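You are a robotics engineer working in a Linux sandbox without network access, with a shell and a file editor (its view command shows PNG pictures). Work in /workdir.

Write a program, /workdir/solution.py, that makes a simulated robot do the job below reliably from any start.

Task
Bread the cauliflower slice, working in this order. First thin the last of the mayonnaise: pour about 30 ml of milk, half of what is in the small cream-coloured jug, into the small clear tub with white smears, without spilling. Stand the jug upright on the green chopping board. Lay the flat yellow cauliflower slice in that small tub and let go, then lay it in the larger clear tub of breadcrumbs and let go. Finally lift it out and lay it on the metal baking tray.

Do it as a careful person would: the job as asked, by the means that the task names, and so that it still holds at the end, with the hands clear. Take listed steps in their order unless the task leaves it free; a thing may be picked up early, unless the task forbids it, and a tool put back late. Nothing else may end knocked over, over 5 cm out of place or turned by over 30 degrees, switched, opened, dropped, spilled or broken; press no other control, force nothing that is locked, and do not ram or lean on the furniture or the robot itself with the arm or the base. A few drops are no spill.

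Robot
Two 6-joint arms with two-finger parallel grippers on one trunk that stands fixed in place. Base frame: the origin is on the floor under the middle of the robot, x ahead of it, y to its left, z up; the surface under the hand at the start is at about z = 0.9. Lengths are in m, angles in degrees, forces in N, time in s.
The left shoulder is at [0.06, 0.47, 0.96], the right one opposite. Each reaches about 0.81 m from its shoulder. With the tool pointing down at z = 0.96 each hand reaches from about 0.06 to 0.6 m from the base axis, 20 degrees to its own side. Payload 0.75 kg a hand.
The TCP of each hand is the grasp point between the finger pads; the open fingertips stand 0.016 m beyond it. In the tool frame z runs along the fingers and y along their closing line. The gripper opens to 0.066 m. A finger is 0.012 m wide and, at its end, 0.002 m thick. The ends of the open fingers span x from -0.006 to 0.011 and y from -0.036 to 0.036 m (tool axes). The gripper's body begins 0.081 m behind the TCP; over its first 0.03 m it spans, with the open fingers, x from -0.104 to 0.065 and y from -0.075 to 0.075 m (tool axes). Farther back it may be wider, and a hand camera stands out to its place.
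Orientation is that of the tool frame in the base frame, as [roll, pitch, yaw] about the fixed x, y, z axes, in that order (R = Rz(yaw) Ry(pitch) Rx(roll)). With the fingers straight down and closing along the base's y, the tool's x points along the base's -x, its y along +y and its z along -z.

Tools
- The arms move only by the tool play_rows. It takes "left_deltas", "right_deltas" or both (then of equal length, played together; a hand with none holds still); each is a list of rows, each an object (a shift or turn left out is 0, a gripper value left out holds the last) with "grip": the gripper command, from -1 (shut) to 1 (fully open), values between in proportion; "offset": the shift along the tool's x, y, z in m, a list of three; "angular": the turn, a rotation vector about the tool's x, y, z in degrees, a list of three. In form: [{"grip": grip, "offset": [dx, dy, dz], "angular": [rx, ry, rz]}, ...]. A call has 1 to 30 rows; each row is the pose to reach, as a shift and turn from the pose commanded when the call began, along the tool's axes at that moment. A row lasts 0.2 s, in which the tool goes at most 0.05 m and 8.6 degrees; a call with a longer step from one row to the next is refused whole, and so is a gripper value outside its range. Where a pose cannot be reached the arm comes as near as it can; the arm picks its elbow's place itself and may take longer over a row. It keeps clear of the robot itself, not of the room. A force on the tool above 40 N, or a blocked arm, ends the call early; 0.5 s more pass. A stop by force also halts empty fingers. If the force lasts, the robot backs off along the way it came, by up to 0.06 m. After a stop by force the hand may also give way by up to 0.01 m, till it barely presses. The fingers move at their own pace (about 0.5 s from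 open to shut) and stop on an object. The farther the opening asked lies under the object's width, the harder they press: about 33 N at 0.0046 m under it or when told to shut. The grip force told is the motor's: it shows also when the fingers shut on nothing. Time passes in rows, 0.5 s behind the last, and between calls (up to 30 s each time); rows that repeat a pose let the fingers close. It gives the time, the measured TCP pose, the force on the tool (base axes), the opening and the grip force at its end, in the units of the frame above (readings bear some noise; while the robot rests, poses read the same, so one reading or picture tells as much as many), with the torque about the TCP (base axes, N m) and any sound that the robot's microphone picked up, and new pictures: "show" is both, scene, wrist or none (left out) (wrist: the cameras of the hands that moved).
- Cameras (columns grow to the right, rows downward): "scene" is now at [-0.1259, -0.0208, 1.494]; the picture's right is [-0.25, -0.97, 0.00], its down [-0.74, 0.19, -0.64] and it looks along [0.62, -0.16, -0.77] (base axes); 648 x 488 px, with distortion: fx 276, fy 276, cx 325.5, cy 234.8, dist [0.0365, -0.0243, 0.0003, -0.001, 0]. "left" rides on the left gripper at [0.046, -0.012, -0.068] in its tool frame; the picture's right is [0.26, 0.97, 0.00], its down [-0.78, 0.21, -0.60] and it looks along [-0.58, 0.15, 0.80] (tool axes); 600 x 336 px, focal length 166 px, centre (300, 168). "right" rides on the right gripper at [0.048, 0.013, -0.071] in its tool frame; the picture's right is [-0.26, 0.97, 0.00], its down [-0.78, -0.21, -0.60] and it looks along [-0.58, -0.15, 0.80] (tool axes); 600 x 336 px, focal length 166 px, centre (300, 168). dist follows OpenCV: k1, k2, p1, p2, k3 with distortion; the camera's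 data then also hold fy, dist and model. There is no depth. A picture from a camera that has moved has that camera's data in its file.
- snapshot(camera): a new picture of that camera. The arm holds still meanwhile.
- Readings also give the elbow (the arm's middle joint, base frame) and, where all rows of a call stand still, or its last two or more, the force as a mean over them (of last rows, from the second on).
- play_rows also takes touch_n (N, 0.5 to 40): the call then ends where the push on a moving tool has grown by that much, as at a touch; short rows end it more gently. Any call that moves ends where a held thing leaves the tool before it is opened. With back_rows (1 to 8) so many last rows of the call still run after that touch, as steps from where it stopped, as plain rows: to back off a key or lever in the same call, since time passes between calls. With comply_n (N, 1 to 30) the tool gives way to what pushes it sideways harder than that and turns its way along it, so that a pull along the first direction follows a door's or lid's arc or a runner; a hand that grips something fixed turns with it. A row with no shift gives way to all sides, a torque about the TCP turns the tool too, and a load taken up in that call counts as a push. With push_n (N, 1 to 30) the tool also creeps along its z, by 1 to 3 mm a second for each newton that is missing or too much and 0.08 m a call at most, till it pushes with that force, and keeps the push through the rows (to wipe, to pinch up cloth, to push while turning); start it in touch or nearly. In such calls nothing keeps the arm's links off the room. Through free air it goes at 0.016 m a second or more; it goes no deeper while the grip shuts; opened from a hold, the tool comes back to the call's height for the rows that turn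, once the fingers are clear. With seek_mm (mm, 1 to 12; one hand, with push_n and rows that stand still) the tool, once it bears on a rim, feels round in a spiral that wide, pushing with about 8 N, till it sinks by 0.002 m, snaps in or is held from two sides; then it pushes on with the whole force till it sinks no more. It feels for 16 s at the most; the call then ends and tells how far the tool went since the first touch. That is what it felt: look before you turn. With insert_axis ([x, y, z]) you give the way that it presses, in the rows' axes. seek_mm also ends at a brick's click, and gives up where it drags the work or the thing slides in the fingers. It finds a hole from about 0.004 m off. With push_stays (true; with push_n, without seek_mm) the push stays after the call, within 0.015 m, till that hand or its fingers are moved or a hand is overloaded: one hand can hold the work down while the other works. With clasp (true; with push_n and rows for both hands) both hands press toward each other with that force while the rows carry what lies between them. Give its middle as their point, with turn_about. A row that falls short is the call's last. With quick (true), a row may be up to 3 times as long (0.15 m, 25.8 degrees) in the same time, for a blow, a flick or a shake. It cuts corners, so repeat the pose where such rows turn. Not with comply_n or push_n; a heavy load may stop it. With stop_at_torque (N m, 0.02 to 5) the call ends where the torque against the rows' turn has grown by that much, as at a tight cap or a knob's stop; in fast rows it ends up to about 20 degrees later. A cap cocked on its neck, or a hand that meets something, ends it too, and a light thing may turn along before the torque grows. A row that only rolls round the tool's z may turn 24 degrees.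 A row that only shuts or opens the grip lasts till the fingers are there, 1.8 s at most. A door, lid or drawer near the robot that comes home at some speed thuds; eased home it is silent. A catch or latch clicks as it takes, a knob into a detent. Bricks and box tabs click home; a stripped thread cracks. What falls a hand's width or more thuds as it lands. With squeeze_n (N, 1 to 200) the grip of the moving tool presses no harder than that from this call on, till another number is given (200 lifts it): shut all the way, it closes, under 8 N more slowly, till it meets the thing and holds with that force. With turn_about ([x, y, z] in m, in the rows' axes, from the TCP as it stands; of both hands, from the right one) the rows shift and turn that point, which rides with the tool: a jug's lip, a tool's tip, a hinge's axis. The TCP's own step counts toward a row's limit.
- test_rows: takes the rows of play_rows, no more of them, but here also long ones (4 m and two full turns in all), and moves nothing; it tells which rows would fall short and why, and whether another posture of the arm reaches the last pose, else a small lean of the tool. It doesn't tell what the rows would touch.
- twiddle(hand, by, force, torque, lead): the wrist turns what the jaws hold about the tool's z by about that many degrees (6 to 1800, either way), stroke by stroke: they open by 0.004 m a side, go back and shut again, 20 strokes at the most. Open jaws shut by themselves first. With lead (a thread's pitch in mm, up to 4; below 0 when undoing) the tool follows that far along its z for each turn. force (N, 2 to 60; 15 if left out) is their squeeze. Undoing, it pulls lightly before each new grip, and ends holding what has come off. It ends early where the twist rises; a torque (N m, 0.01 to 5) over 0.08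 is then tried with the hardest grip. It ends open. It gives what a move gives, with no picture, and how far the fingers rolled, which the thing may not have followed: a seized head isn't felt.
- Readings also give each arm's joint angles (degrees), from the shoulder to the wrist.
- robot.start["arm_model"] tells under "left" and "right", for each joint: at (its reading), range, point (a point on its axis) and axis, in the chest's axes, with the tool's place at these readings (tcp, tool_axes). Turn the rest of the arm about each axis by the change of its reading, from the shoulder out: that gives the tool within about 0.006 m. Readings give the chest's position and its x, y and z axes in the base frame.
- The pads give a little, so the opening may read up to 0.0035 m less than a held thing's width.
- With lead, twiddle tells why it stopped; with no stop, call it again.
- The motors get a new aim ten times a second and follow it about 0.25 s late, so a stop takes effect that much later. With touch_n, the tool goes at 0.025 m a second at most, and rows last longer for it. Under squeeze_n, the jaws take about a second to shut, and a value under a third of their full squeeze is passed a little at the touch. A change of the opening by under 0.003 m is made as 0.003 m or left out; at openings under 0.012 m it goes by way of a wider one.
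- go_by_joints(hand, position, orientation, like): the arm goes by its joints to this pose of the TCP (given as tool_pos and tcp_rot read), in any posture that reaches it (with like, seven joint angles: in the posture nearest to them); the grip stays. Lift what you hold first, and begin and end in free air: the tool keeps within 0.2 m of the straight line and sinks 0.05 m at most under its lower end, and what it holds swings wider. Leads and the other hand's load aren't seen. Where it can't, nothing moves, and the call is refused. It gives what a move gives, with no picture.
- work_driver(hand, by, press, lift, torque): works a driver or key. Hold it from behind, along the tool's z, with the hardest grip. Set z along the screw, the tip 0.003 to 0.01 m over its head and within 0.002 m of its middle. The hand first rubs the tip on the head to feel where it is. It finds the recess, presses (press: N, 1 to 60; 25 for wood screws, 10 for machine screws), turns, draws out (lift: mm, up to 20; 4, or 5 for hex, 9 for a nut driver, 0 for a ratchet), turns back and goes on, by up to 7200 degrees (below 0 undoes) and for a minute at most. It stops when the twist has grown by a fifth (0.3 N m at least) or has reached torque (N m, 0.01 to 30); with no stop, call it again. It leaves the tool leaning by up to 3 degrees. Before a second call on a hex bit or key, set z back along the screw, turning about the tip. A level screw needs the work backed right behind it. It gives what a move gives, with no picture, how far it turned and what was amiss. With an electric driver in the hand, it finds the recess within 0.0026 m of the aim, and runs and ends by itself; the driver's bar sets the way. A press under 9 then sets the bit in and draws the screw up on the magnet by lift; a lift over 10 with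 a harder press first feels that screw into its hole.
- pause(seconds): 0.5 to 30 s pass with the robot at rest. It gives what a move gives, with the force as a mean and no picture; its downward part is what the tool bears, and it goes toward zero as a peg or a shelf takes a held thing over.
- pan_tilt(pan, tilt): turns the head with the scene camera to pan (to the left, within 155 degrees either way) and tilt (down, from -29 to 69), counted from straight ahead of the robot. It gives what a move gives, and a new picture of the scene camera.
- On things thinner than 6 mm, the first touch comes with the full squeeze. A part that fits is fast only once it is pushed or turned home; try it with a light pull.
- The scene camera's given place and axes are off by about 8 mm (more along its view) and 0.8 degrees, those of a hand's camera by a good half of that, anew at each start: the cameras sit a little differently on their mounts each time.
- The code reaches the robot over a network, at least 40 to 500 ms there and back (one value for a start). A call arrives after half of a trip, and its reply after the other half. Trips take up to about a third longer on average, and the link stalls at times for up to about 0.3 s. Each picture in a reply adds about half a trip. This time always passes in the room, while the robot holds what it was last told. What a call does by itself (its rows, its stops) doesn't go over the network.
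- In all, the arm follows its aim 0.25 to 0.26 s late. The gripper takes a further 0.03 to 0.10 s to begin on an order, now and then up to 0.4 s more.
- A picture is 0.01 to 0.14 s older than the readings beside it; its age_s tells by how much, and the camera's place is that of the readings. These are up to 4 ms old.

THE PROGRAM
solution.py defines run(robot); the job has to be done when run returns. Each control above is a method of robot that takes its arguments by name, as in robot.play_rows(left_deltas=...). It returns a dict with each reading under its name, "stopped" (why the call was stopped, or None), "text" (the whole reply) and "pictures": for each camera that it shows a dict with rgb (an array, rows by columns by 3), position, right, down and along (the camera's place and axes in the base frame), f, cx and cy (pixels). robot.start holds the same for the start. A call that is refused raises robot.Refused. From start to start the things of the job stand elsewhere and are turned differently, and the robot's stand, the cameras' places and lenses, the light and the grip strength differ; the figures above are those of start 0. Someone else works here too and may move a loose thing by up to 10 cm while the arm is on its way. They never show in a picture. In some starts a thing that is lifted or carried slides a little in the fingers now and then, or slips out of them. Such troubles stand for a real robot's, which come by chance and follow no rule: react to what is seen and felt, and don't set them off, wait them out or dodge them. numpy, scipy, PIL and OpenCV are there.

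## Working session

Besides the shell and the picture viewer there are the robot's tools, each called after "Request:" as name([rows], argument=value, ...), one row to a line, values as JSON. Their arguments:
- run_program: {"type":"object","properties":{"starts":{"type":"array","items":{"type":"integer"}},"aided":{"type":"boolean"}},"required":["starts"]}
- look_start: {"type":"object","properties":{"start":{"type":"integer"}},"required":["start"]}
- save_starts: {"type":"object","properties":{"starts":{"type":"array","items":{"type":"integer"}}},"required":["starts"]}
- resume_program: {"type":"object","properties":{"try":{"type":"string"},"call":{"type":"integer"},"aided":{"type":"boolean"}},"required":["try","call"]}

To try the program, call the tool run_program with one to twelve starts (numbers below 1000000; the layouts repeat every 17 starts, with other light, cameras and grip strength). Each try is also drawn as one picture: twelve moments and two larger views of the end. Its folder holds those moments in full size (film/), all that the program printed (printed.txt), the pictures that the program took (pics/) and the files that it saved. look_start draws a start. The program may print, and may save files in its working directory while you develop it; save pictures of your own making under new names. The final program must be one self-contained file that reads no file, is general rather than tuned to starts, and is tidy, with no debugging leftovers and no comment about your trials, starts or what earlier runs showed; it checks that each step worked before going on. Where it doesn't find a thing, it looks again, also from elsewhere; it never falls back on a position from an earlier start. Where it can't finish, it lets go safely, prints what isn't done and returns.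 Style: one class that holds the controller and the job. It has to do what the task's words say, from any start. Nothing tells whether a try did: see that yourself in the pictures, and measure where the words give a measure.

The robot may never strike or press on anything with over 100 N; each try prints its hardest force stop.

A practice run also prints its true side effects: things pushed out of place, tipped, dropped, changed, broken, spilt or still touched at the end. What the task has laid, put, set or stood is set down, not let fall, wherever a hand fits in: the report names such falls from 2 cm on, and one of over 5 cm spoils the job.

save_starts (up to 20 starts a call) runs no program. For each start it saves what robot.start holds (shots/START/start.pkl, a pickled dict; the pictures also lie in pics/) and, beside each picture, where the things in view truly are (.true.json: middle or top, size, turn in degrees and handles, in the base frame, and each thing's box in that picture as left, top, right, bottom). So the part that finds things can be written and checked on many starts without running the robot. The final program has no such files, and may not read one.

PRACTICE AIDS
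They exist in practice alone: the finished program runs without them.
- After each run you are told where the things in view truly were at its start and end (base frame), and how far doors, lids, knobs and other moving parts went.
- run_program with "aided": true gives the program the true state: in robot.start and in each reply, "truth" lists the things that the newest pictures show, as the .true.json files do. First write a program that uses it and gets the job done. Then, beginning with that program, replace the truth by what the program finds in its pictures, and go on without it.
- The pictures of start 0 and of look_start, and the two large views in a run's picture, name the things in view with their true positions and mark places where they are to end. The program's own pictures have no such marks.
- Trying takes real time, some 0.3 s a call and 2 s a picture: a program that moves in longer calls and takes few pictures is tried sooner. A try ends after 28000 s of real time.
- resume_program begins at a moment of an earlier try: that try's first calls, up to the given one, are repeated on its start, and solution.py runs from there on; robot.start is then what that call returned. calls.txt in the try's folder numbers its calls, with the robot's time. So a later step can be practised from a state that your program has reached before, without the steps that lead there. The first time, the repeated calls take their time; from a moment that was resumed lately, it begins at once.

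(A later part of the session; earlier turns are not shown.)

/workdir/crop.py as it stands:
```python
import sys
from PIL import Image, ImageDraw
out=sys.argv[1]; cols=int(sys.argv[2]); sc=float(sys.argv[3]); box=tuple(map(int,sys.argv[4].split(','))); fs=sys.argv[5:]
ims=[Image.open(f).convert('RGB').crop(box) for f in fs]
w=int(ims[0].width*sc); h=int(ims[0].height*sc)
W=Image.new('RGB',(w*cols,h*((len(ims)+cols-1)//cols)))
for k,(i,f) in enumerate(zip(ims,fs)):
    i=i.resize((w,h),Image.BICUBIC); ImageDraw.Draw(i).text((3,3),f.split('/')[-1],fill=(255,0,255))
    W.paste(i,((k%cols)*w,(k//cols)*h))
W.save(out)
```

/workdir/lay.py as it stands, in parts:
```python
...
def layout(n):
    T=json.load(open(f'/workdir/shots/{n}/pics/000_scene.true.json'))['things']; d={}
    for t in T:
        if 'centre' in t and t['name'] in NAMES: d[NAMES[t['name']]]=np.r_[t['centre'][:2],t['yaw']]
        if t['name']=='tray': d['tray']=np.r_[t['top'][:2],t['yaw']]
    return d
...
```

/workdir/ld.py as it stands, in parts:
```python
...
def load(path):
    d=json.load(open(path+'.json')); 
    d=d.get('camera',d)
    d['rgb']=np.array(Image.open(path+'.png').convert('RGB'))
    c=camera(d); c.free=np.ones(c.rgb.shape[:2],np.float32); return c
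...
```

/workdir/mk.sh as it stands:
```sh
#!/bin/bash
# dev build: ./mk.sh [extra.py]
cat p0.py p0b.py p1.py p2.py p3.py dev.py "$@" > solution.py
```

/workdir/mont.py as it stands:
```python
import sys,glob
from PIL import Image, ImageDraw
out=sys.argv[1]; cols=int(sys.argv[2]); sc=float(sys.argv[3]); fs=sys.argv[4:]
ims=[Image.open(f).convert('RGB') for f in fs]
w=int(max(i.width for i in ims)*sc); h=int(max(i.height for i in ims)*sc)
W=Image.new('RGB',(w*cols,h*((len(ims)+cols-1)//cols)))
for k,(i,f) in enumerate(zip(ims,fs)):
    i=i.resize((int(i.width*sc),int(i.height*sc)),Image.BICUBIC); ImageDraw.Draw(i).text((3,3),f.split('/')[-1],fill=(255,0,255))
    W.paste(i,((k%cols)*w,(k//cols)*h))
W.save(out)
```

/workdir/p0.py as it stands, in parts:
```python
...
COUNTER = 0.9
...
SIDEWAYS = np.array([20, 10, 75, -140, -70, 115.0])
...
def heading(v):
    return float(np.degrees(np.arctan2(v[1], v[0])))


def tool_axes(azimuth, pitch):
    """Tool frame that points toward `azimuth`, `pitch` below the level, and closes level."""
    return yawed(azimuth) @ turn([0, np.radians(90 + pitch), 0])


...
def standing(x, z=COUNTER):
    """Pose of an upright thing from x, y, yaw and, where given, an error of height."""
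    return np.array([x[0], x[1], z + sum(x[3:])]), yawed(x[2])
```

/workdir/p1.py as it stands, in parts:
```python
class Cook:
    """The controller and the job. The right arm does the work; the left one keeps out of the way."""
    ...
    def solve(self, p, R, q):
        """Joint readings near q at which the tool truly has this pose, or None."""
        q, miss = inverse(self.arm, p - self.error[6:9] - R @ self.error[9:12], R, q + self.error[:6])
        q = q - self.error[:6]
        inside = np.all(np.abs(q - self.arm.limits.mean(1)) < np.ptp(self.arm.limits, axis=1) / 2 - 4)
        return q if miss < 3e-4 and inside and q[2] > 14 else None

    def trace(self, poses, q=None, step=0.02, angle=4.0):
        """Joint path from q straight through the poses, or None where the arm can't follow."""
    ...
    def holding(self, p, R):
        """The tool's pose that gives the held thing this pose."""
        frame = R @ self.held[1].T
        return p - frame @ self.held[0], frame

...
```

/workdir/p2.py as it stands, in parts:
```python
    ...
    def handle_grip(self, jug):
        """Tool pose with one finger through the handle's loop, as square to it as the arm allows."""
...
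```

```bash
cd /workdir && for r in runs/021_start46 runs/021_start59 runs/021_start48; do echo == $r; awk '/STEP 3/{f=1} /STEP 4/{f=0} f' $r/log.txt | grep -vE "  it|calib" | cut -c1-190; done
```

```text
== runs/021_start46
192.2 ==== STEP 3
   calls 93
200.8 see slice [ 0.338 -0.12  93.64 ] 0.76
207.1 see slice [ 0.338 -0.122 90.475] 0.88
      TRUE narrow cauliflower slice [0.412, -0.137, 0.908] -88.0 0 [0.9, 0.916]
217.0 settled 4 [0.4 0.9 1.3]
219.3 pinch [-0.7  0.2  2.9] [ 52.  21.  87.  -2.  73. -39.]
225.7 grip 0.0 23.2
225.7 MISHAP the slice is not in the fingers
234.1 see slice [ 0.411 -0.13  96.148] 0.77
238.5 see slice [ 0.412 -0.133 93.326] 0.87
244.6 settled 0 [-0.9 -0.4 -0.1]
246.7 pinch [ 0.9 -0.2  1.3] [ 44.  30.  74.  -2.  79. -50.]
249.8 grip 0.0575 4.1
      TRUE narrow cauliflower slice [0.412, -0.137, 0.936] -89.0 0 [0.928, 0.944]
      TRUE narrow cauliflower slice [0.39, -0.157, 0.994] -89.0 0 [0.985, 1.002]
254.3 see small tub [ 0.423 -0.278 -2.313] 0.92
      TRUE narrow cauliflower slice [0.402, -0.292, 0.988] -139.0 0 [0.98, 0.997]
260.4 held slice [ 1.1 -2.2] -2.0 0.71
260.4 see small tub [ 0.422 -0.278 -0.847] 0.62
      TRUE narrow cauliflower slice [0.417, -0.284, 0.956] -136.0 0 [0.948, 0.964]
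266.9 settled 1 [ 0.5 -0.7 -1.3]
      TRUE narrow cauliflower slice [0.418, -0.282, 0.913] -137.0 1 [0.904, 0.922]
269.9 lay [0.4 0.7 0.1] [ 28.  15.  97.  -2.  70. -18.]
      TRUE narrow cauliflower slice [0.417, -0.281, 0.913] -138.0 2 [0.904, 0.923]
275.9 see slice [ 0.417 -0.277 44.615] 0.87
275.9 see small tub [ 0.421 -0.279  0.866] 0.69
== runs/021_start59
174.3 ==== STEP 3
   calls 106
181.4 see slice [ 0.333 -0.049 89.24 ] 0.79
186.8 see slice [ 0.334 -0.05  88.82 ] 0.88
      TRUE narrow cauliflower slice [0.389, 0.026, 0.908] -85.0 0 [0.9, 0.916]
193.2 settled 1 [ 0.3 -0.6 -0.1]
195.1 pinch [ 0.4 -0.4  1.4] [ 58.  33.  69.  -3.  80. -27.]
202.0 grip 0.0 19.0
202.0 MISHAP the slice is not in the fingers
209.2 see slice [  0.393   0.029 100.071] 0.75
213.4 see slice [ 0.394  0.028 94.948] 0.88
219.0 settled 1 [ 0.1 -0.4 -0.1]
220.9 pinch [0.1 0.3 5.4] [ 55.  48.  42.   4.  82. -36.]
223.8 grip 0.0576 5.6
      TRUE narrow cauliflower slice [0.39, 0.026, 0.929] -85.0 0 [0.921, 0.937]
      TRUE narrow cauliflower slice [0.372, 0.0, 0.988] -85.0 0 [0.98, 0.996]
227.6 see small tub [ 0.504 -0.219 -3.37 ] 0.6
      TRUE narrow cauliflower slice [0.482, -0.231, 0.988] -139.0 0 [0.979, 0.996]
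233.4 held slice [ 1.8 -1.5] -0.8 0.71
233.4 see small tub [ 0.504 -0.218 -2.713] 0.61
      TRUE narrow cauliflower slice [0.499, -0.222, 0.957] -138.0 0 [0.948, 0.965]
      TRUE narrow cauliflower slice [0.494, -0.224, 0.957] -137.0 0 [0.949, 0.966]
      TRUE narrow cauliflower slice [0.497, -0.221, 0.957] -137.0 0 [0.949, 0.966]
241.1 settled 4 [0.3 0.3 0.8]
      TRUE mayonnaise tub [0.496, -0.222, 0.92] 180.0 0 [0.9, 0.94]
      TRUE narrow cauliflower slice [0.496, -0.221, 0.914] -139.0 2 [0.904, 0.924]
244.0 lay [0.4 0.2 0.5] [30. 24. 83. -2. 62. -9.]
      TRUE narrow cauliflower slice [0.495, -0.219, 0.912] -141.0 1 [0.904, 0.921]
      TRUE narrow cauliflower slice [0.494, -0.219, 0.912] -142.0 0 [0.904, 0.921]
249.7 see slice [ 0.498 -0.216 39.958] 0.87
249.7 see small tub [ 0.502 -0.218 -6.692] 0.75
== runs/021_start48
164.2 ==== STEP 3
   calls 98
170.7 see slice [ 0.3   -0.009 27.903] 0.83
175.4 see slice [ 0.302 -0.011 28.386] 0.83
181.0 settled 0 [-0.9 -0.5  1.3]
183.3 pinch [-0.4 -0.7 -1.6] [60. 36. 64.  4. 80. 35.]
186.8 grip 0.0581 5.3
189.7 STOP stopped in row 7 (right hand): the held thing left the tool; the commanded pose is now the measured one [0.2, -0.1, 1.5] 0.0405 [60. 35. 59.  4. 85. 35.]
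190.5 MISHAP the slice is not in the fingers
197.1 see slice [ 0.302 -0.007 26.147] 0.84
199.1 see slice [ 0.304 -0.008 26.892] 0.83
      TRUE narrow cauliflower slice [0.401, -0.029, 0.908] -148.0 0 [0.9, 0.916]
204.9 settled 0 [-0.6  0.3  0.5]
207.0 pinch [ 0.4 -0.6 -0.9] [60. 37. 62.  4. 81. 36.]
214.0 grip 0.0568 4.2
216.2 MISHAP the slice is not in the fingers
222.8 see slice [ 0.39  -0.026 31.577] 0.8
226.1 see slice [ 0.393 -0.027 33.677] 0.87
233.8 settled 2 [-1.3 -0.6  0.5]
235.9 pinch [-1.2 -0.9  0.4] [51. 46. 46.  4. 88. 21.]
238.9 grip 0.0572 4.2
      TRUE narrow cauliflower slice [0.402, -0.029, 0.94] -148.0 0 [0.931, 0.948]
      TRUE narrow cauliflower slice [0.384, -0.053, 0.99] -148.0 0 [0.982, 0.998]
242.9 see small tub [ 0.415 -0.169 88.172] 0.94
      TRUE narrow cauliflower slice [0.406, -0.183, 0.985] -139.0 1 [0.976, 0.994]
247.3 held slice [ 1.7 -1.7] -2.3 0.72
247.3 see small tub [ 0.415 -0.169 92.291] 0.63
      TRUE narrow cauliflower slice [0.419, -0.174, 0.96] -133.0 0 [0.952, 0.968]
      TRUE narrow cauliflower slice [0.421, -0.172, 0.957] -132.0 0 [0.949, 0.965]
252.0 settled 1 [ 1.5 -0.3 -0.2]
      TRUE mayonnaise tub [0.419, -0.173, 0.92] -89.0 0 [0.9, 0.94]
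      TRUE narrow cauliflower slice [0.418, -0.172, 0.913] -132.0 1 [0.904, 0.921]
254.7 lay [-0.7  0.1  0. ] [39. 24. 82.  3. 73. -8.]
260.0 see slice [ 0.412 -0.169 49.273] 0.88
260.0 see small tub [ 0.413 -0.171 90.181] 0.75
```

```bash
cd /workdir && ls runs/022_start43/pics | tail -6; ls runs/022_start47/pics | tail -6; a=$(ls runs/022_start43/pics/*right.png | tail -1); b=$(ls runs/022_start43/pics/*scene.png | tail -1); c=$(ls runs/022_start47/pics/*right.png | tail -1); d=$(ls runs/022_start47/pics/*scene.png | tail -1); python3 mont.py v/s022a.png 2 1.3 $a $c; python3 crop.py v/s022b.png 2 4 230,120,450,300 $b $d; tail -5 runs/022_start43/log.txt; tail -8 runs/022_start47/log.txt
```

```text
026_right.json
026_right.png
036_right.json
036_right.png
037_scene.json
037_scene.png
084_right.json
084_right.png
101_right.json
101_right.png
102_scene.json
102_scene.png
      TRUE milk jug [0.519, -0.141, 0.964] -3.0 5 [0.908, 1.02]
      TRUE milk jug [0.573, -0.123, 0.968] -92.0 59 [0.89, 1.045]
70.8 held [-3.   7.  -5.1] [ 0.2 -4.7 -8.1] 0.45
70.8 held [-8.3 -0.6 -9.3] [-6.3  6.4 -4.9] 0.45
70.8 held [-20.6   7.8  21.4] [-10.  -34.9  13.8] 0.49
130.7 settled 6 [-0.7 -1.1 -0.6]
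132.3 grip 0.0109
      TRUE milk jug [0.522, -0.051, 0.958] 1.0 8 [0.901, 1.015]
      TRUE milk jug [0.565, -0.025, 0.965] -74.0 55 [0.887, 1.043]
      TRUE milk jug [0.565, -0.025, 0.968] -74.0 55 [0.891, 1.046]
137.2 held [-2.9 -2.  -4.3] [-7.9 -4.6 -4.2] 0.45
137.2 held [-8.6 12.2 -4.8] [-6.6 -2.   7.3] 0.44
137.2 held [-22.3  -6.6  -5.6] [ -4.2  17.5 -11. ] 0.45
```

View /workdir/v/s022a.png

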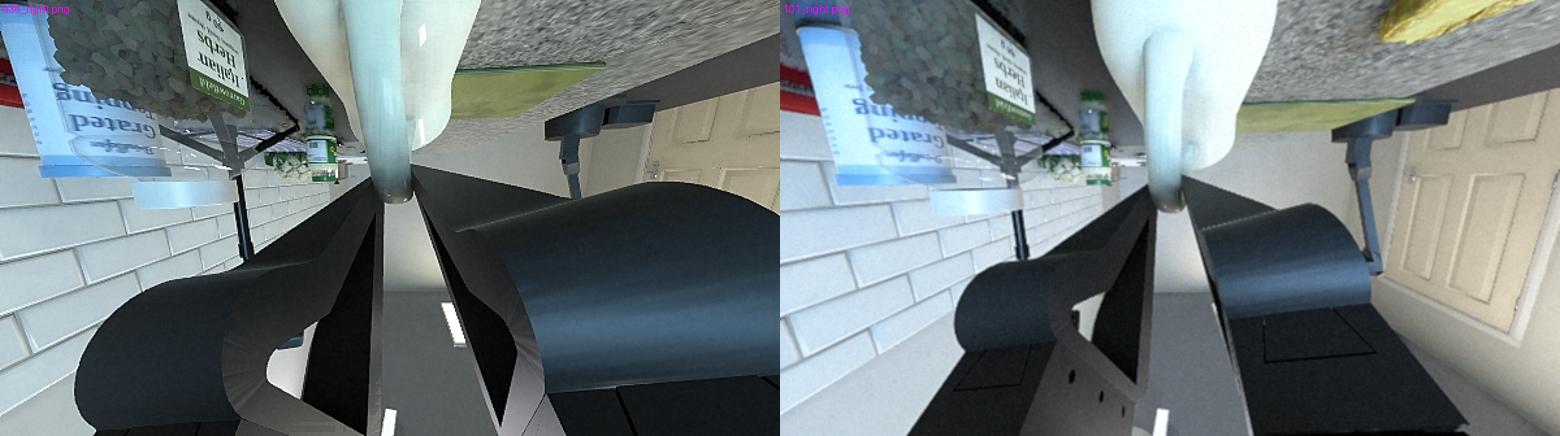

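View /workdir/v/s022b.png

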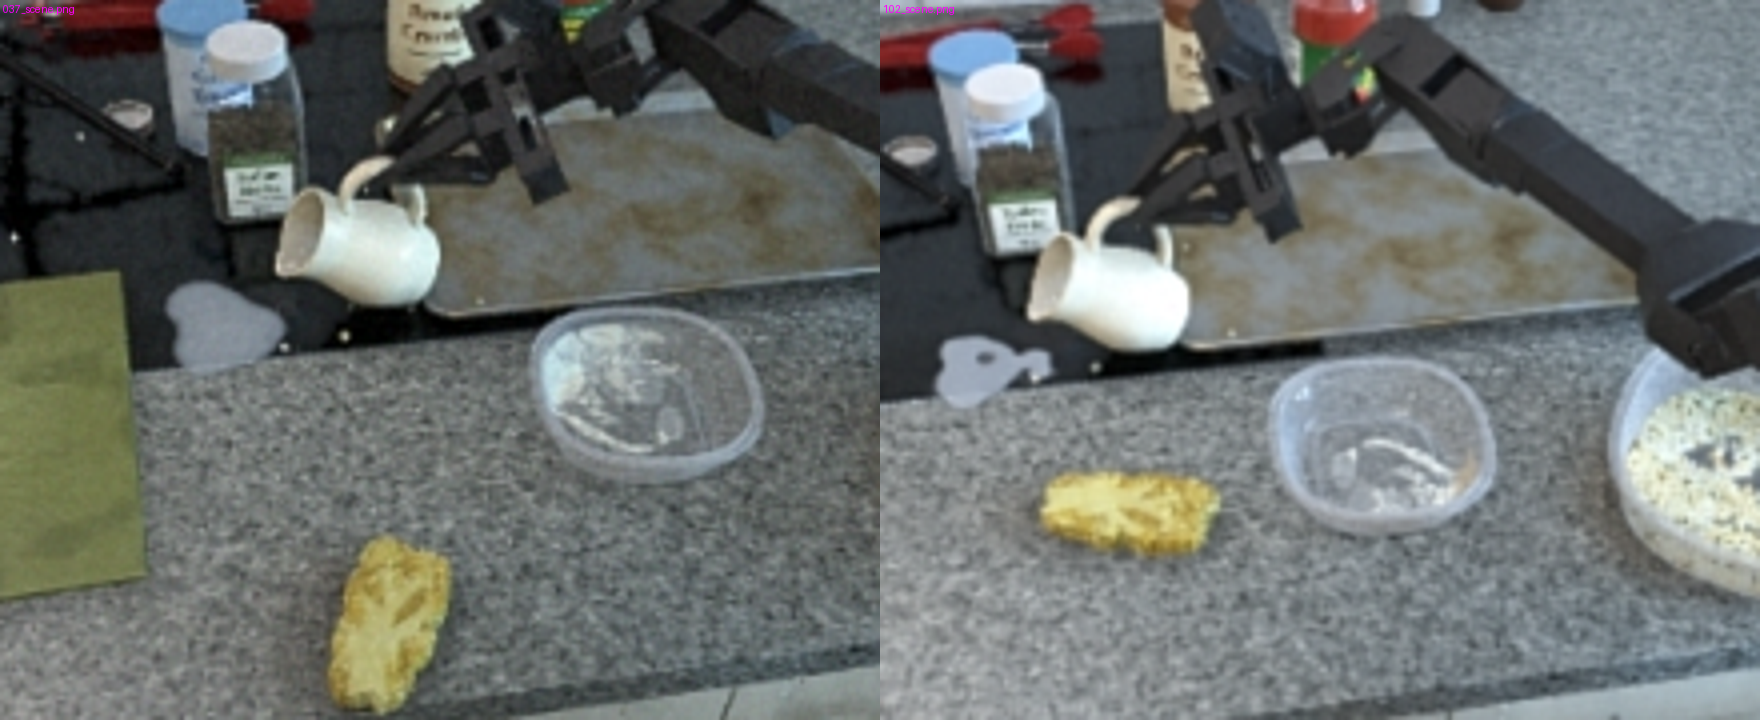

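```bash
cd /workdir && echo 48; awk '/STEP 5/{f=1} f' runs/021_start48/log.txt | grep -vE "  it|calib" | cut -c1-190; echo 52;  awk '/STEP 4/{f=1} /STEP 5/{f=0} f' runs/021_start52/log.txt | grep -vE "  it|calib" | cut -c1-190; echo 54;  awk '/STEP 4/{f=1}  f' runs/019_start54/log.txt | grep -vE "  it|calib" | cut -c1-190
```

```text
48
299.2 ==== STEP 5
   calls 170
302.1 see slice [  0.348  -0.382 155.206] 0.79
      TRUE narrow cauliflower slice [0.35, -0.384, 0.913] 155.0 2 [0.904, 0.923]
304.5 see slice [  0.345  -0.38  157.615] 0.71
309.2 settled 2 [-0.7  1.1 -1.3]
      TRUE narrow cauliflower slice [0.35, -0.384, 0.913] 155.0 1 [0.904, 0.922]
311.1 pinch [-0.7  0.4  0.4] [ 26. -13. 134. -17.  47.  64.]
314.2 grip 0.0592 3.9
      TRUE narrow cauliflower slice [0.353, -0.383, 0.942] 154.0 1 [0.933, 0.951]
      TRUE narrow cauliflower slice [0.321, -0.391, 0.997] 153.0 3 [0.985, 1.008]
318.1 see tray [ 0.664 -0.25  91.893] 0.78
      TRUE narrow cauliflower slice [0.616, -0.356, 0.985] -172.0 6 [0.971, 1.0]
322.6 held slice [-12.4   0.5] 0.9 0.58
322.6 see tray [ 0.662 -0.253 90.723] 0.71
      TRUE narrow cauliflower slice [0.643, -0.351, 0.954] -172.0 6 [0.939, 0.969]
      TRUE narrow cauliflower slice [0.646, -0.351, 0.956] -172.0 6 [0.942, 0.971]
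327.6 settled 1 [0.9 0.5 0.6]
      TRUE narrow cauliflower slice [0.645, -0.351, 0.912] -172.0 0 [0.904, 0.92]
330.9 lay [ 0.7  0.2 -0.8] [10. 37. 63.  3. 59.  2.]
336.5 see slice [ 0.639 -0.346  9.503] 0.81
336.5 see tray [ 0.663 -0.251 91.112] 0.72
52
225.2 ==== STEP 4
   calls 127
227.6 see slice [ 0.395 -0.245 54.887] 0.79
229.3 see slice [ 0.39  -0.246 50.97 ] 0.87
235.8 settled 1 [-0.6 -1.  -1.4]
237.7 pinch [-2.1 -2.  -1.2] [ 34.  13. 100.  -1.  69. -13.]
      TRUE narrow cauliflower slice [0.387, -0.247, 0.912] -132.0 0 [0.904, 0.92]
240.4 grip 0.0589 3.9
      TRUE narrow cauliflower slice [0.39, -0.244, 0.944] -132.0 1 [0.935, 0.953]
      TRUE narrow cauliflower slice [0.365, -0.262, 0.998] -132.0 1 [0.989, 1.007]
244.4 see crumb tub [ 0.368 -0.519 56.269] 0.92
      TRUE narrow cauliflower slice [0.342, -0.517, 0.982] -172.0 5 [0.969, 0.995]
250.0 held slice [-7.5 -0.6] -4.2 0.6
250.0 see crumb tub [ 0.368 -0.519 55.318] 0.79
      TRUE narrow cauliflower slice [0.369, -0.519, 0.953] -169.0 5 [0.94, 0.966]
255.1 settled 1 [-0.1  0.3 -0.4]
      TRUE narrow cauliflower slice [0.369, -0.519, 0.912] -169.0 0 [0.904, 0.921]
257.8 lay [-0.6  0.3  0.3] [ -8.  -1. 119.  -1.  64. -19.]
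      TRUE narrow cauliflower slice [0.368, -0.518, 0.913] -169.0 1 [0.904, 0.923]
262.9 see slice [ 0.373 -0.515 13.71 ] 0.76
262.9 see crumb tub [ 0.367 -0.518 55.425] 0.79
54
209.6 ==== STEP 4
   calls 115
212.4 see slice [ 0.302 -0.182 65.995] 0.81
214.3 see slice [ 0.303 -0.181 64.117] 0.86
219.3 settled 0 [-1.2 -0.1  0.7]
221.5 pinch [-0.8 -0.1 -0.7] [ 51.  10. 105.  -1.  66. -11.]
      TRUE mayonnaise tub [0.298, -0.178, 0.92] 110.0 0 [0.9, 0.94]
      TRUE narrow cauliflower slice [0.301, -0.18, 0.912] 62.0 0 [0.904, 0.92]
224.6 grip 0.0571 3.9
227.8 STOP stopped in row 7 (right hand): the held thing left the tool; the commanded pose is now the measured one [1.9, 1.4, 0.1] 0.0386 [ 51.   7. 102.  -1.  71. -11.]
228.8 MISHAP the slice is not in the fingers
236.2 see slice [ 0.303 -0.181 62.845] 0.83
238.7 see slice [ 0.302 -0.181 61.301] 0.86
242.8 settled 0 [-0.8 -0.5  0.9]
245.0 pinch [-1.5 -0.9 -0.9] [ 51.  10. 105.  -1.  66.  -8.]
248.0 grip 0.0571 4.2
      TRUE narrow cauliflower slice [0.3, -0.178, 0.943] 60.0 0 [0.935, 0.951]
      TRUE narrow cauliflower slice [0.282, -0.2, 0.999] 60.0 1 [0.99, 1.007]
252.3 see crumb tub [ 0.354 -0.409 91.221] 1.0
      TRUE narrow cauliflower slice [0.333, -0.41, 0.988] 45.0 0 [0.98, 0.996]
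256.6 held slice [2.  1.2] -0.3 0.67
256.6 see crumb tub [ 0.355 -0.409 93.574] 0.86
      TRUE narrow cauliflower slice [0.352, -0.409, 0.956] 47.0 0 [0.948, 0.965]
259.8 settled 0 [-1.   0.3 -0.2]
      TRUE narrow cauliflower slice [0.352, -0.41, 0.912] 47.0 0 [0.904, 0.92]
262.8 lay [-0.5 -1.   0.2] [ 12.  -4. 122.  -1.  62. -33.]
      TRUE crumb tub [0.358, -0.41, 0.926] -87.0 0 [0.9, 0.952]
269.2 see slice [ 0.353 -0.411 49.924] 0.79
269.2 see crumb tub [ 0.358 -0.412 93.743] 0.87
269.2 ==== STEP 5
   calls 147
272.5 see slice [ 0.355 -0.41  52.302] 0.69
275.5 see slice [ 0.354 -0.411 48.99 ] 0.79
280.0 settled 0 [-1.6 -0.8  0.3]
282.3 pinch [-0.3 -0.1  0.4] [  2. -12. 134.  19.  47. -56.]
285.3 grip 0.0583 3.7
      TRUE narrow cauliflower slice [0.354, -0.411, 0.942] 48.0 0 [0.934, 0.951]
      TRUE narrow cauliflower slice [0.344, -0.411, 0.913] 45.0 0 [0.904, 0.921]
290.2 STOP stopped in row 6 (right hand): the held thing left the tool; the commanded pose is now the measured one [-0.7, -0.7, -0.4] 0.0355 [  1. -25. 127.  15.  66. -50.]
291.2 MISHAP the slice is not in the fingers
294.7 see slice [ 0.346 -0.41  51.619] 0.69
297.1 see slice [ 0.346 -0.41  46.321] 0.8
300.2 settled 0 [-1.3 -0.8 -0.8]
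302.3 pinch [-1.1  0.9  0.5] [  3. -15. 136.  18.  46. -52.]
      TRUE crumb tub [0.356, -0.406, 0.926] -87.0 0 [0.9, 0.952]
305.1 grip 0.0583 4.2
      TRUE narrow cauliflower slice [0.344, -0.41, 0.941] 46.0 0 [0.933, 0.949]
      TRUE narrow cauliflower slice [0.315, -0.417, 0.997] 46.0 0 [0.989, 1.005]
309.2 see tray [ 0.669 -0.256 90.933] 0.81
      TRUE narrow cauliflower slice [0.613, -0.351, 0.987] 11.0 0 [0.979, 0.995]
314.2 held slice [-0.2 -0.2] 1.2 0.67
314.2 see tray [ 0.668 -0.259 89.946] 0.72
      TRUE narrow cauliflower slice [0.628, -0.349, 0.956] 10.0 0 [0.947, 0.964]
317.4 settled 0 [-1.3  0.6 -1.3]
      TRUE narrow cauliflower slice [0.628, -0.35, 0.912] 9.0 0 [0.904, 0.921]
320.2 lay [-1.2  0.1  0.3] [12. 35. 66. -1. 59.  5.]
326.6 see slice [ 0.631 -0.352  9.634] 0.77
326.6 see tray [ 0.669 -0.26  89.782] 0.72
```

```bash
cd /workdir && for r in runs/019_* runs/021_*; do echo == $r; awk '/STEP 1/{f=1} /STEP 3/{f=0} f' $r/log.txt | grep -E "TRUE milk|grip|held" | head -8 | cut -c1-120; done | head -150
```

```text
== runs/019_start40
      TRUE milk jug [0.519, -0.189, 0.951] -3.0 3 [0.899, 1.004]
54.3 grip 0.0103
      TRUE milk jug [0.521, -0.19, 1.008] -4.0 9 [0.95, 1.067]
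56.9 held [-0.4 -2.3  2.9] [-7.3 -4.  -6.3] 0.85
      TRUE milk jug [0.42, -0.314, 1.025] -14.0 1 [0.974, 1.076]
      TRUE milk jug [0.439, -0.32, 1.026] -13.0 50 [0.949, 1.103]
66.8 held [-0.   2.1  0.1] [0.4 0.  1.4] 0.67
      TRUE milk jug [0.438, -0.321, 1.023] -15.0 56 [0.947, 1.1]
== runs/019_start42
      TRUE milk jug [0.566, -0.09, 0.952] -2.0 3 [0.898, 1.006]
54.8 grip 0.0104
      TRUE milk jug [0.537, -0.113, 1.047] -3.0 7 [0.989, 1.105]
      TRUE milk jug [0.561, -0.241, 1.027] -19.0 7 [0.969, 1.085]
      TRUE milk jug [0.579, -0.245, 1.026] -22.0 55 [0.95, 1.102]
67.2 held [-0.5 -1.9  4.3] [-4.4 -4.1 -3.6] 0.69
      TRUE milk jug [0.582, -0.246, 1.019] -17.0 56 [0.943, 1.095]
      TRUE milk jug [0.58, -0.246, 1.024] -17.0 57 [0.948, 1.1]
== runs/019_start44
== runs/019_start47
49.1 grip 0.0112
      TRUE milk jug [0.52, -0.043, 1.002] -3.0 14 [0.939, 1.066]
51.8 held [ 0.5 -1.9  1.8] [-11.8  -6.   -3.3] 0.82
      TRUE milk jug [0.472, -0.203, 1.022] -15.0 2 [0.97, 1.073]
      TRUE milk jug [0.489, -0.209, 1.023] -14.0 50 [0.946, 1.1]
62.2 held [-0.  -2.1 -0.6] [-1.8 -0.4 -0.7] 0.74
      TRUE milk jug [0.487, -0.207, 1.022] -12.0 55 [0.946, 1.099]
      TRUE milk jug [0.487, -0.207, 1.022] -12.0 56 [0.946, 1.099]
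== runs/019_start49
      TRUE milk jug [0.518, -0.04, 0.951] 0.0 1 [0.899, 1.003]
50.2 grip 0.0107
      TRUE milk jug [0.519, -0.04, 1.007] -1.0 6 [0.951, 1.063]
53.2 held [-0.   1.3  3.7] [-3.9 -3.  -2.2] 0.82
      TRUE milk jug [0.489, -0.199, 1.026] -16.0 1 [0.975, 1.077]
      TRUE milk jug [0.507, -0.205, 1.026] -16.0 50 [0.949, 1.102]
64.6 held [-0.1 -0.3  0.6] [-2.3 -1.4  0.3] 0.74
      TRUE milk jug [0.506, -0.203, 1.026] -16.0 55 [0.949, 1.103]
== runs/019_start54
      TRUE milk jug [0.518, -0.039, 0.951] 0.0 1 [0.899, 1.002]
51.1 grip 0.0118
      TRUE milk jug [0.52, -0.042, 1.011] 0.0 6 [0.954, 1.069]
54.0 held [-1.3 -1.7  2.7] [-2.4 -4.8 -2.1] 0.85
      TRUE milk jug [0.52, -0.042, 1.013] 0.0 7 [0.955, 1.07]
      TRUE milk jug [0.369, -0.197, 1.027] -15.0 2 [0.976, 1.078]
      TRUE milk jug [0.387, -0.202, 1.028] -15.0 49 [0.951, 1.104]
      TRUE milk jug [0.387, -0.201, 1.028] -15.0 50 [0.951, 1.104]
== runs/021_start39
62.4 grip 0.0111
      TRUE milk jug [0.568, -0.144, 0.956] -1.0 12 [0.895, 1.017]
      TRUE milk jug [0.567, -0.146, 1.007] 0.0 13 [0.944, 1.069]
65.6 held [-0.1 -3.4  1.6] [-10.4  -6.1  -3.6] 0.82
      TRUE milk jug [0.489, -0.299, 1.019] -14.0 2 [0.968, 1.071]
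      TRUE milk jug [0.505, -0.304, 1.023] -14.0 49 [0.946, 1.099]
      TRUE milk jug [0.506, -0.304, 1.024] -14.0 50 [0.948, 1.101]
79.0 held [0.1 0.7 0.6] [-1.1 -0.6  0.9] 0.65
== runs/021_start41
      TRUE milk jug [0.568, -0.14, 0.952] -2.0 3 [0.898, 1.005]
66.1 grip 0.0101
      TRUE milk jug [0.571, -0.141, 0.966] -3.0 6 [0.909, 1.022]
      TRUE milk jug [0.556, -0.151, 1.007] -2.0 7 [0.95, 1.065]
69.4 held [-2.  -3.5  4.9] [-3.4 -4.  -5.1] 0.85
      TRUE milk jug [0.446, -0.314, 1.021] -16.0 10 [0.961, 1.081]
      TRUE milk jug [0.463, -0.321, 1.023] -15.0 55 [0.944, 1.101]
82.1 held [-0.5  0.7  0.4] [-7.2 -5.4 -0.7] 0.76
== runs/021_start43
      TRUE milk jug [0.519, -0.14, 0.95] -2.0 1 [0.9, 1.001]
68.7 grip 0.0106
      TRUE milk jug [0.52, -0.142, 0.963] -3.0 8 [0.904, 1.021]
      TRUE milk jug [0.522, -0.142, 1.01] -3.0 9 [0.95, 1.07]
72.1 held [2.4 0.  0.8] [-5.9 -1.1 -4.3] 0.79
      TRUE milk jug [0.49, -0.3, 1.024] -16.0 3 [0.971, 1.077]
      TRUE milk jug [0.51, -0.305, 1.024] -15.0 52 [0.948, 1.1]
84.6 held [ 0.4 -0.1 -0.4] [ 1.4 -1.4 -0.5] 0.63
== runs/021_start44
      TRUE milk jug [0.519, -0.089, 0.951] 1.0 2 [0.899, 1.003]
63.6 grip 0.0133
      TRUE milk jug [0.52, -0.092, 0.958] -1.0 12 [0.894, 1.021]
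      TRUE milk jug [0.522, -0.093, 1.004] -1.0 14 [0.939, 1.068]
67.0 held [-1.   0.8  2.6] [-6.7 -9.6 -3.3] 0.85
      TRUE milk jug [0.38, -0.248, 1.026] -15.0 1 [0.975, 1.077]
      TRUE milk jug [0.398, -0.255, 1.026] -15.0 50 [0.95, 1.102]
80.5 held [ 0.1 -0.2  0.1] [-0.5 -0.3 -0.1] 0.67
== runs/021_start45
      TRUE milk jug [0.518, -0.039, 0.951] 0.0 2 [0.899, 1.003]
62.5 grip 0.0109
      TRUE milk jug [0.52, -0.041, 0.959] -1.0 7 [0.901, 1.018]
      TRUE milk jug [0.522, -0.043, 1.004] -1.0 9 [0.945, 1.064]
65.9 held [-0.9 -0.6  2.3] [-3.2 -5.  -3.2] 0.86
      TRUE milk jug [0.486, -0.19, 1.02] -16.0 2 [0.969, 1.072]
      TRUE milk jug [0.504, -0.195, 1.023] -16.0 49 [0.947, 1.1]
78.0 held [-0.   0.3 -0.1] [ 0.1 -0.  -0.7] 0.77
== runs/021_start46
      TRUE milk jug [0.52, -0.139, 0.951] 0.0 1 [0.899, 1.003]
62.6 grip 0.0117
      TRUE milk jug [0.52, -0.141, 0.961] -2.0 10 [0.9, 1.021]
      TRUE milk jug [0.522, -0.142, 1.007] -2.0 11 [0.945, 1.069]
66.1 held [0.  1.  2.5] [-4.4 -5.7 -3.8] 0.82
      TRUE milk jug [0.485, -0.303, 1.025] -16.0 2 [0.973, 1.076]
      TRUE milk jug [0.505, -0.308, 1.026] -16.0 50 [0.95, 1.103]
79.0 held [0.  0.4 0.4] [-0.8 -0.5 -0.1] 0.67
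== runs/021_start48
      TRUE milk jug [0.52, -0.039, 0.951] 0.0 1 [0.9, 1.002]
59.6 grip 0.0134
      TRUE milk jug [0.521, -0.038, 0.958] -4.0 14 [0.893, 1.024]
      TRUE milk jug [0.523, -0.039, 1.002] -4.0 15 [0.936, 1.069]
62.7 held [-0.4  2.7  1.2] [ -8.8 -10.   -4.3] 0.76
      TRUE milk jug [0.488, -0.192, 1.022] -18.0 1 [0.971, 1.073]
      TRUE milk jug [0.505, -0.199, 1.023] -18.0 50 [0.946, 1.099]
74.0 held [-0.  -1.2  0. ] [-0.6 -0.5 -0.9] 0.79
== runs/021_start50
      TRUE milk jug [0.521, -0.09, 0.95] 1.0 1 [0.9, 1.001]
60.5 grip 0.0165
      TRUE milk jug [0.523, -0.09, 0.959] -3.0 14 [0.894, 1.024]
      TRUE milk jug [0.554, -0.079, 0.978] -25.0 66 [0.899, 1.058]
      TRUE milk jug [0.547, -0.076, 0.982] -30.0 60 [0.899, 1.064]
63.7 held [ 0.9 -1.9  1. ] [  2.9 -11.8  -7.2] 0.48
63.7 held [-1.6 -1.9  0.7] [  4.7 -12.4  -8.6] 0.51
63.7 held [-11.4  30.4  -9.5] [-6.5 -9.5 11.4] 0.49
== runs/021_start51
      TRUE milk jug [0.519, -0.04, 0.951] -1.0 1 [0.9, 1.001]
62.0 grip 0.0108
      TRUE milk jug [0.519, -0.041, 0.96] -2.0 7 [0.902, 1.017]
      TRUE milk jug [0.52, -0.042, 1.004] -2.0 8 [0.946, 1.063]
65.2 held [ 0.3 -1.9  2.3] [-3.9 -3.5 -4.3] 0.79
      TRUE milk jug [0.489, -0.192, 1.023] -16.0 1 [0.972, 1.074]
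      TRUE milk jug [0.504, -0.197, 1.023] -15.0 50 [0.946, 1.099]
77.6 held [-0.1 -1.  -0. ] [-0.5 -0.3 -0.9] 0.71
== runs/021_start52
61.6 grip 0.011
      TRUE milk jug [0.519, -0.094, 0.96] -2.0 8 [0.901, 1.018]
      TRUE milk jug [0.521, -0.096, 1.009] -1.0 12 [0.947, 1.07]
64.7 held [ 0.5 -2.8  0.9] [-8.3 -4.2 -3.4] 0.84
      TRUE milk jug [0.455, -0.267, 1.024] -15.0 3 [0.972, 1.076]
      TRUE milk jug [0.474, -0.275, 1.022] -14.0 52 [0.944, 1.101]
76.6 held [-0.3 -0.3  0.2] [-6.  -2.   0.5] 0.77
      TRUE milk jug [0.472, -0.272, 1.017] -15.0 53 [0.941, 1.093]
== runs/021_start53
60.8 grip 0.0107
      TRUE milk jug [0.519, -0.141, 0.96] -4.0 9 [0.901, 1.018]
      TRUE milk jug [0.518, -0.143, 1.008] -3.0 10 [0.948, 1.067]
64.0 held [ 0.9 -1.4  1. ] [-7.1 -3.4 -4.1] 0.76
      TRUE milk jug [0.486, -0.29, 1.027] -16.0 1 [0.976, 1.079]
      TRUE milk jug [0.504, -0.295, 1.027] -15.0 50 [0.951, 1.103]
75.6 held [-0.2 -0.3 -0. ] [-0.6 -0.4 -0.1] 0.64
      TRUE milk jug [0.502, -0.295, 1.026] -15.0 55 [0.95, 1.102]
== runs/021_start59
63.3 grip 0.0109
      TRUE milk jug [0.571, -0.089, 0.967] -6.0 6 [0.911, 1.024]
      TRUE milk jug [0.556, -0.101, 1.007] -6.0 7 [0.949, 1.065]
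66.6 held [ 1.  -4.3  0.6] [-5.2 -3.1 -7.8] 0.84
```

```bash
cd /workdir
cat ld.py lay.py; cat > k1.py <<'E'
from ld import *
from lay import layout
np.set_printoptions(suppress=True,linewidth=200,precision=3)
c=Cook.__new__(Cook); vars(c).update(pickle.load(open('runs/021_start43/state1.pkl','rb'))); c.error=c.error*0
print(c.arm.limits, c.arm.points, c.arm.tcp, c.shoulder)
for n in range(17):
    L=layout(n); print(n,{k:np.round(v,3).tolist() for k,v in L.items()} if isinstance(L,dict) else L)
E
./mk.sh; python3 k1.py | cut -c1-420
```

```text
import json,numpy as np
from PIL import Image
exec(open('/workdir/p0.py').read()+open('/workdir/p0b.py').read()); exec(open('/workdir/x0.py').read())
from lay import layout
def load(path):
    d=json.load(open(path+'.json')); 
    d=d.get('camera',d)
    d['rgb']=np.array(Image.open(path+'.png').convert('RGB'))
    c=camera(d); c.free=np.ones(c.rgb.shape[:2],np.float32); return c
import pickle
exec(open('/workdir/p1.py').read()+open('/workdir/p2.py').read()+open('/workdir/p3.py').read()); Cook.note=lambda s,*w:None
def offline(n=0):
    return Cook(Record(start=pickle.load(open(f'/workdir/shots/{n}/start.pkl','rb'))))
import json,numpy as np
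NAMES={'milk jug':'jug','mayonnaise tub':'tub','narrow cauliflower slice':'slice','crumb tub':'crumbs','chopping board':'board'}
def layout(n):
    T=json.load(open(f'/workdir/shots/{n}/pics/000_scene.true.json'))['things']; d={}
    for t in T:
        if 'centre' in t and t['name'] in NAMES: d[NAMES[t['name']]]=np.r_[t['centre'][:2],t['yaw']]
        if t['name']=='tray': d['tray']=np.r_[t['top'][:2],t['yaw']]
    return d
if __name__=='__main__':
    for n in range(17):
        d=layout(n); print(n,' '.join(f"{k} {v[0]:.3f},{v[1]:.3f},{v[2]:.0f} |" for k,v in sorted(d.items())))
[[-175.  175.]
 [-104.   70.]
 [   2.  178.]
 [-175.  175.]
 [-105.  126.]
 [-175.  175.]] [[ 0.06  -0.47   0.912]
 [ 0.06  -0.47   0.96 ]
 [ 0.037 -0.477  1.265]
 [ 0.222 -0.423  1.32 ]
 [ 0.314 -0.396  1.347]
 [ 0.314 -0.397  1.243]] [ 0.313 -0.397  1.148] [ 0.06 -0.47  0.96]
0 {'jug': [0.518, -0.04, 0.0], 'tub': [0.42, -0.17, -90.0], 'slice': [0.3, -0.01, 67.0], 'tray': [0.67, -0.25, -90.0], 'crumbs': [0.336, -0.48, -87.0], 'board': [0.388, 0.211, 16.0]}
1 {'jug': [0.518, -0.09, 0.0], 'tub': [0.388, -0.246, -84.0], 'slice': [0.386, -0.063, -120.0], 'tray': [0.67, -0.3, -90.0], 'crumbs': [0.362, -0.522, -123.0], 'board': [0.404, 0.243, -79.0]}
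2 {'jug': [0.518, -0.14, 0.0], 'tub': [0.42, -0.27, -90.0], 'slice': [0.354, -0.041, -116.0], 'tray': [0.67, -0.35, -90.0], 'crumbs': [0.323, -0.532, 1.0], 'board': [0.42, 0.222, -140.0]}
3 {'jug': [0.518, -0.04, 0.0], 'tub': [0.301, -0.177, 111.0], 'slice': [0.278, 0.003, -2.0], 'tray': [0.67, -0.25, -90.0], 'board': [0.348, 0.293, 178.0], 'crumbs': [0.354, -0.407, -88.0]}
4 {'jug': [0.518, -0.04, 0.0], 'tub': [0.42, -0.17, -90.0], 'slice': [0.356, 0.004, 146.0], 'tray': [0.67, -0.25, -90.0], 'crumbs': [0.343, -0.407, 80.0], 'board': [0.401, 0.266, 33.0]}
5 {'jug': [0.568, -0.14, 0.0], 'tub': [0.419, -0.281, 177.0], 'slice': [0.338, -0.113, -108.0], 'tray': [0.72, -0.35, -90.0], 'crumbs': [0.383, -0.527, -1.0], 'board': [0.403, 0.205, 82.0]}
6 {'jug': [0.518, -0.19, 0.0], 'tub': [0.353, -0.295, 177.0], 'slice': [0.271, -0.118, -70.0], 'tray': [0.67, -0.4, -90.0], 'crumbs': [0.36, -0.551, -121.0], 'board': [0.397, 0.147, 65.0]}
7 {'jug': [0.568, -0.14, 0.0], 'tub': [0.376, -0.294, 179.0], 'slice': [0.36, -0.097, 66.0], 'tray': [0.72, -0.35, -90.0], 'crumbs': [0.381, -0.521, 9.0], 'board': [0.441, 0.23, 162.0]}
8 {'jug': [0.568, -0.09, 0.0], 'tub': [0.496, -0.221, -180.0], 'slice': [0.33, -0.052, -93.0], 'tray': [0.72, -0.3, -90.0], 'crumbs': [0.402, -0.524, -94.0], 'board': [0.438, 0.248, -155.0]}
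9 {'jug': [0.518, -0.14, 0.0], 'tub': [0.424, -0.279, 173.0], 'slice': [0.283, -0.084, -25.0], 'tray': [0.67, -0.35, -90.0], 'crumbs': [0.332, -0.525, 173.0]}
10 {'jug': [0.518, -0.09, 0.0], 'tub': [0.313, -0.229, 95.0], 'slice': [0.344, -0.036, 127.0], 'tray': [0.67, -0.3, -90.0], 'crumbs': [0.329, -0.487, 114.0], 'board': [0.466, 0.17, 6.0]}
11 {'jug': [0.518, -0.04, 0.0], 'tub': [0.42, -0.17, -90.0], 'slice': [0.375, -0.038, -171.0], 'tray': [0.67, -0.25, -90.0], 'crumbs': [0.333, -0.421, -2.0], 'board': [0.378, 0.273, 10.0]}
12 {'jug': [0.518, -0.14, 0.0], 'tub': [0.419, -0.282, -179.0], 'slice': [0.338, -0.126, -91.0], 'tray': [0.67, -0.35, -90.0], 'board': [0.358, 0.176, 154.0], 'crumbs': [0.322, -0.57, 92.0]}
13 {'jug': [0.518, -0.04, 0.0], 'tub': [0.405, -0.182, -4.0], 'slice': [0.39, -0.009, -106.0], 'tray': [0.67, -0.25, -90.0], 'board': [0.358, 0.309, -176.0], 'crumbs': [0.342, -0.428, 54.0]}
14 {'jug': [0.518, -0.04, 0.0], 'tub': [0.42, -0.17, -90.0], 'slice': [0.311, -0.012, -153.0], 'tray': [0.67, -0.25, -90.0], 'crumbs': [0.35, -0.386, -74.0], 'board': [0.464, 0.231, 8.0]}
15 {'jug': [0.518, -0.04, 0.0], 'tub': [0.421, -0.179, 171.0], 'slice': [0.283, 0.017, 148.0], 'tray': [0.67, -0.25, -90.0], 'board': [0.373, 0.325, -164.0], 'crumbs': [0.373, -0.466, 91.0]}
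16 {'jug': [0.518, -0.09, 0.0], 'tub': [0.376, -0.236, -10.0], 'slice': [0.388, -0.055, -74.0], 'tray': [0.67, -0.3, -90.0], 'board': [0.403, 0.25, 99.0], 'crumbs': [0.354, -0.568, -91.0]}
```

```bash
cd /workdir && cat > k2.py <<'E'
from ld import *
from lay import layout
np.set_printoptions(suppress=True,linewidth=200,precision=3)
c=Cook.__new__(Cook); vars(c).update(pickle.load(open('runs/021_start43/state1.pkl','rb'))); c.error=c.error*0
for x,y in [(0.498,-0.04),(0.498,-0.19),(0.548,-0.04),(0.548,-0.09),(0.548,-0.14)]:
    jug=np.array([x,y,0,0]); p,R=c.handle_grip(jug); q=c.solve(p,R,SIDEWAYS)
    held=(R.T@(standing(jug)[0]-p),R.T@standing(jug)[1]); c.held=held
    print('jug',x,y,'radial',round(heading(jug[:2]-c.shoulder[:2])),'pinch',q.round())
    for Y in range(-20,-141,-20):
        path=c.trace([c.holding(*standing([x,y,Y],COUNTER+0.008))],q)
        if path is None: print('  ',Y,None); break
        q=path[-1]
        az=Y+180; F=tool_axes(az,25)
        qq=c.solve(np.array([x,y,COUNTER+0.082]),F,np.array([20,10,75,60,60,-60.]))
        print('  ',Y,q.round(),'| neck',az,None if qq is None else qq.round())
E
python3 k2.py
```

```text
jug 0.498 -0.04 radial 44 pinch [  27.   48.   55. -111.  -57.   76.]
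   -20 [  29.   35.   79. -100.  -34.   71.] | neck 160 None
   -40 [ 35.  27.  93. -67. -11.  49.] | neck 140 None
   -60 None
jug 0.498 -0.19 radial 33 pinch [  12.   37.   76. -109.  -67.   61.]
   -20 [ 12.  25.  95. -97. -48.  57.] | neck 160 None
   -40 [ 16.  16. 110. -74. -28.  45.] | neck 140 None
   -60 [ 24.  10. 119.  -7. -15.  -7.] | neck 120 [  13.   44.   59.   61.   99. -109.]
   -80 [ 35.   9. 122.  66. -29. -63.] | neck 100 [  12.   31.   83.   68.   78. -111.]
   -100 [ 45.  13. 116.  93. -51. -73.] | neck 80 [  14.   21.  100.   78.   58. -112.]
   -120 [ 51.  20. 104. 109. -73. -73.] | neck 60 [  20.   13.  113.   95.   36. -116.]
   -140 [ 54.  31.  86. 120. -93. -72.] | neck 40 [  29.    8.  119.  139.   16. -145.]
jug 0.548 -0.04 radial 41 pinch [  25.   59.   35. -116.  -57.   88.]
   -20 [  28.   42.   67. -106.  -32.   80.] | neck 160 None
   -40 [ 33.  33.  82. -80.  -8.  64.] | neck 140 None
   -60 None
jug 0.548 -0.09 radial 38 pinch [  20.   57.   39. -115.  -66.   81.]
   -20 [  22.   39.   71. -105.  -41.   74.] | neck 160 None
   -40 [ 26.  30.  88. -86. -18.  64.] | neck 140 None
   -60 None
jug 0.548 -0.14 radial 34 pinch [  16.   51.   50. -113.  -68.   75.]
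   -20 [  17.   36.   76. -103.  -45.   69.] | neck 160 None
   -40 [ 21.  26.  94. -84. -23.  58.] | neck 140 None
   -60 None
```

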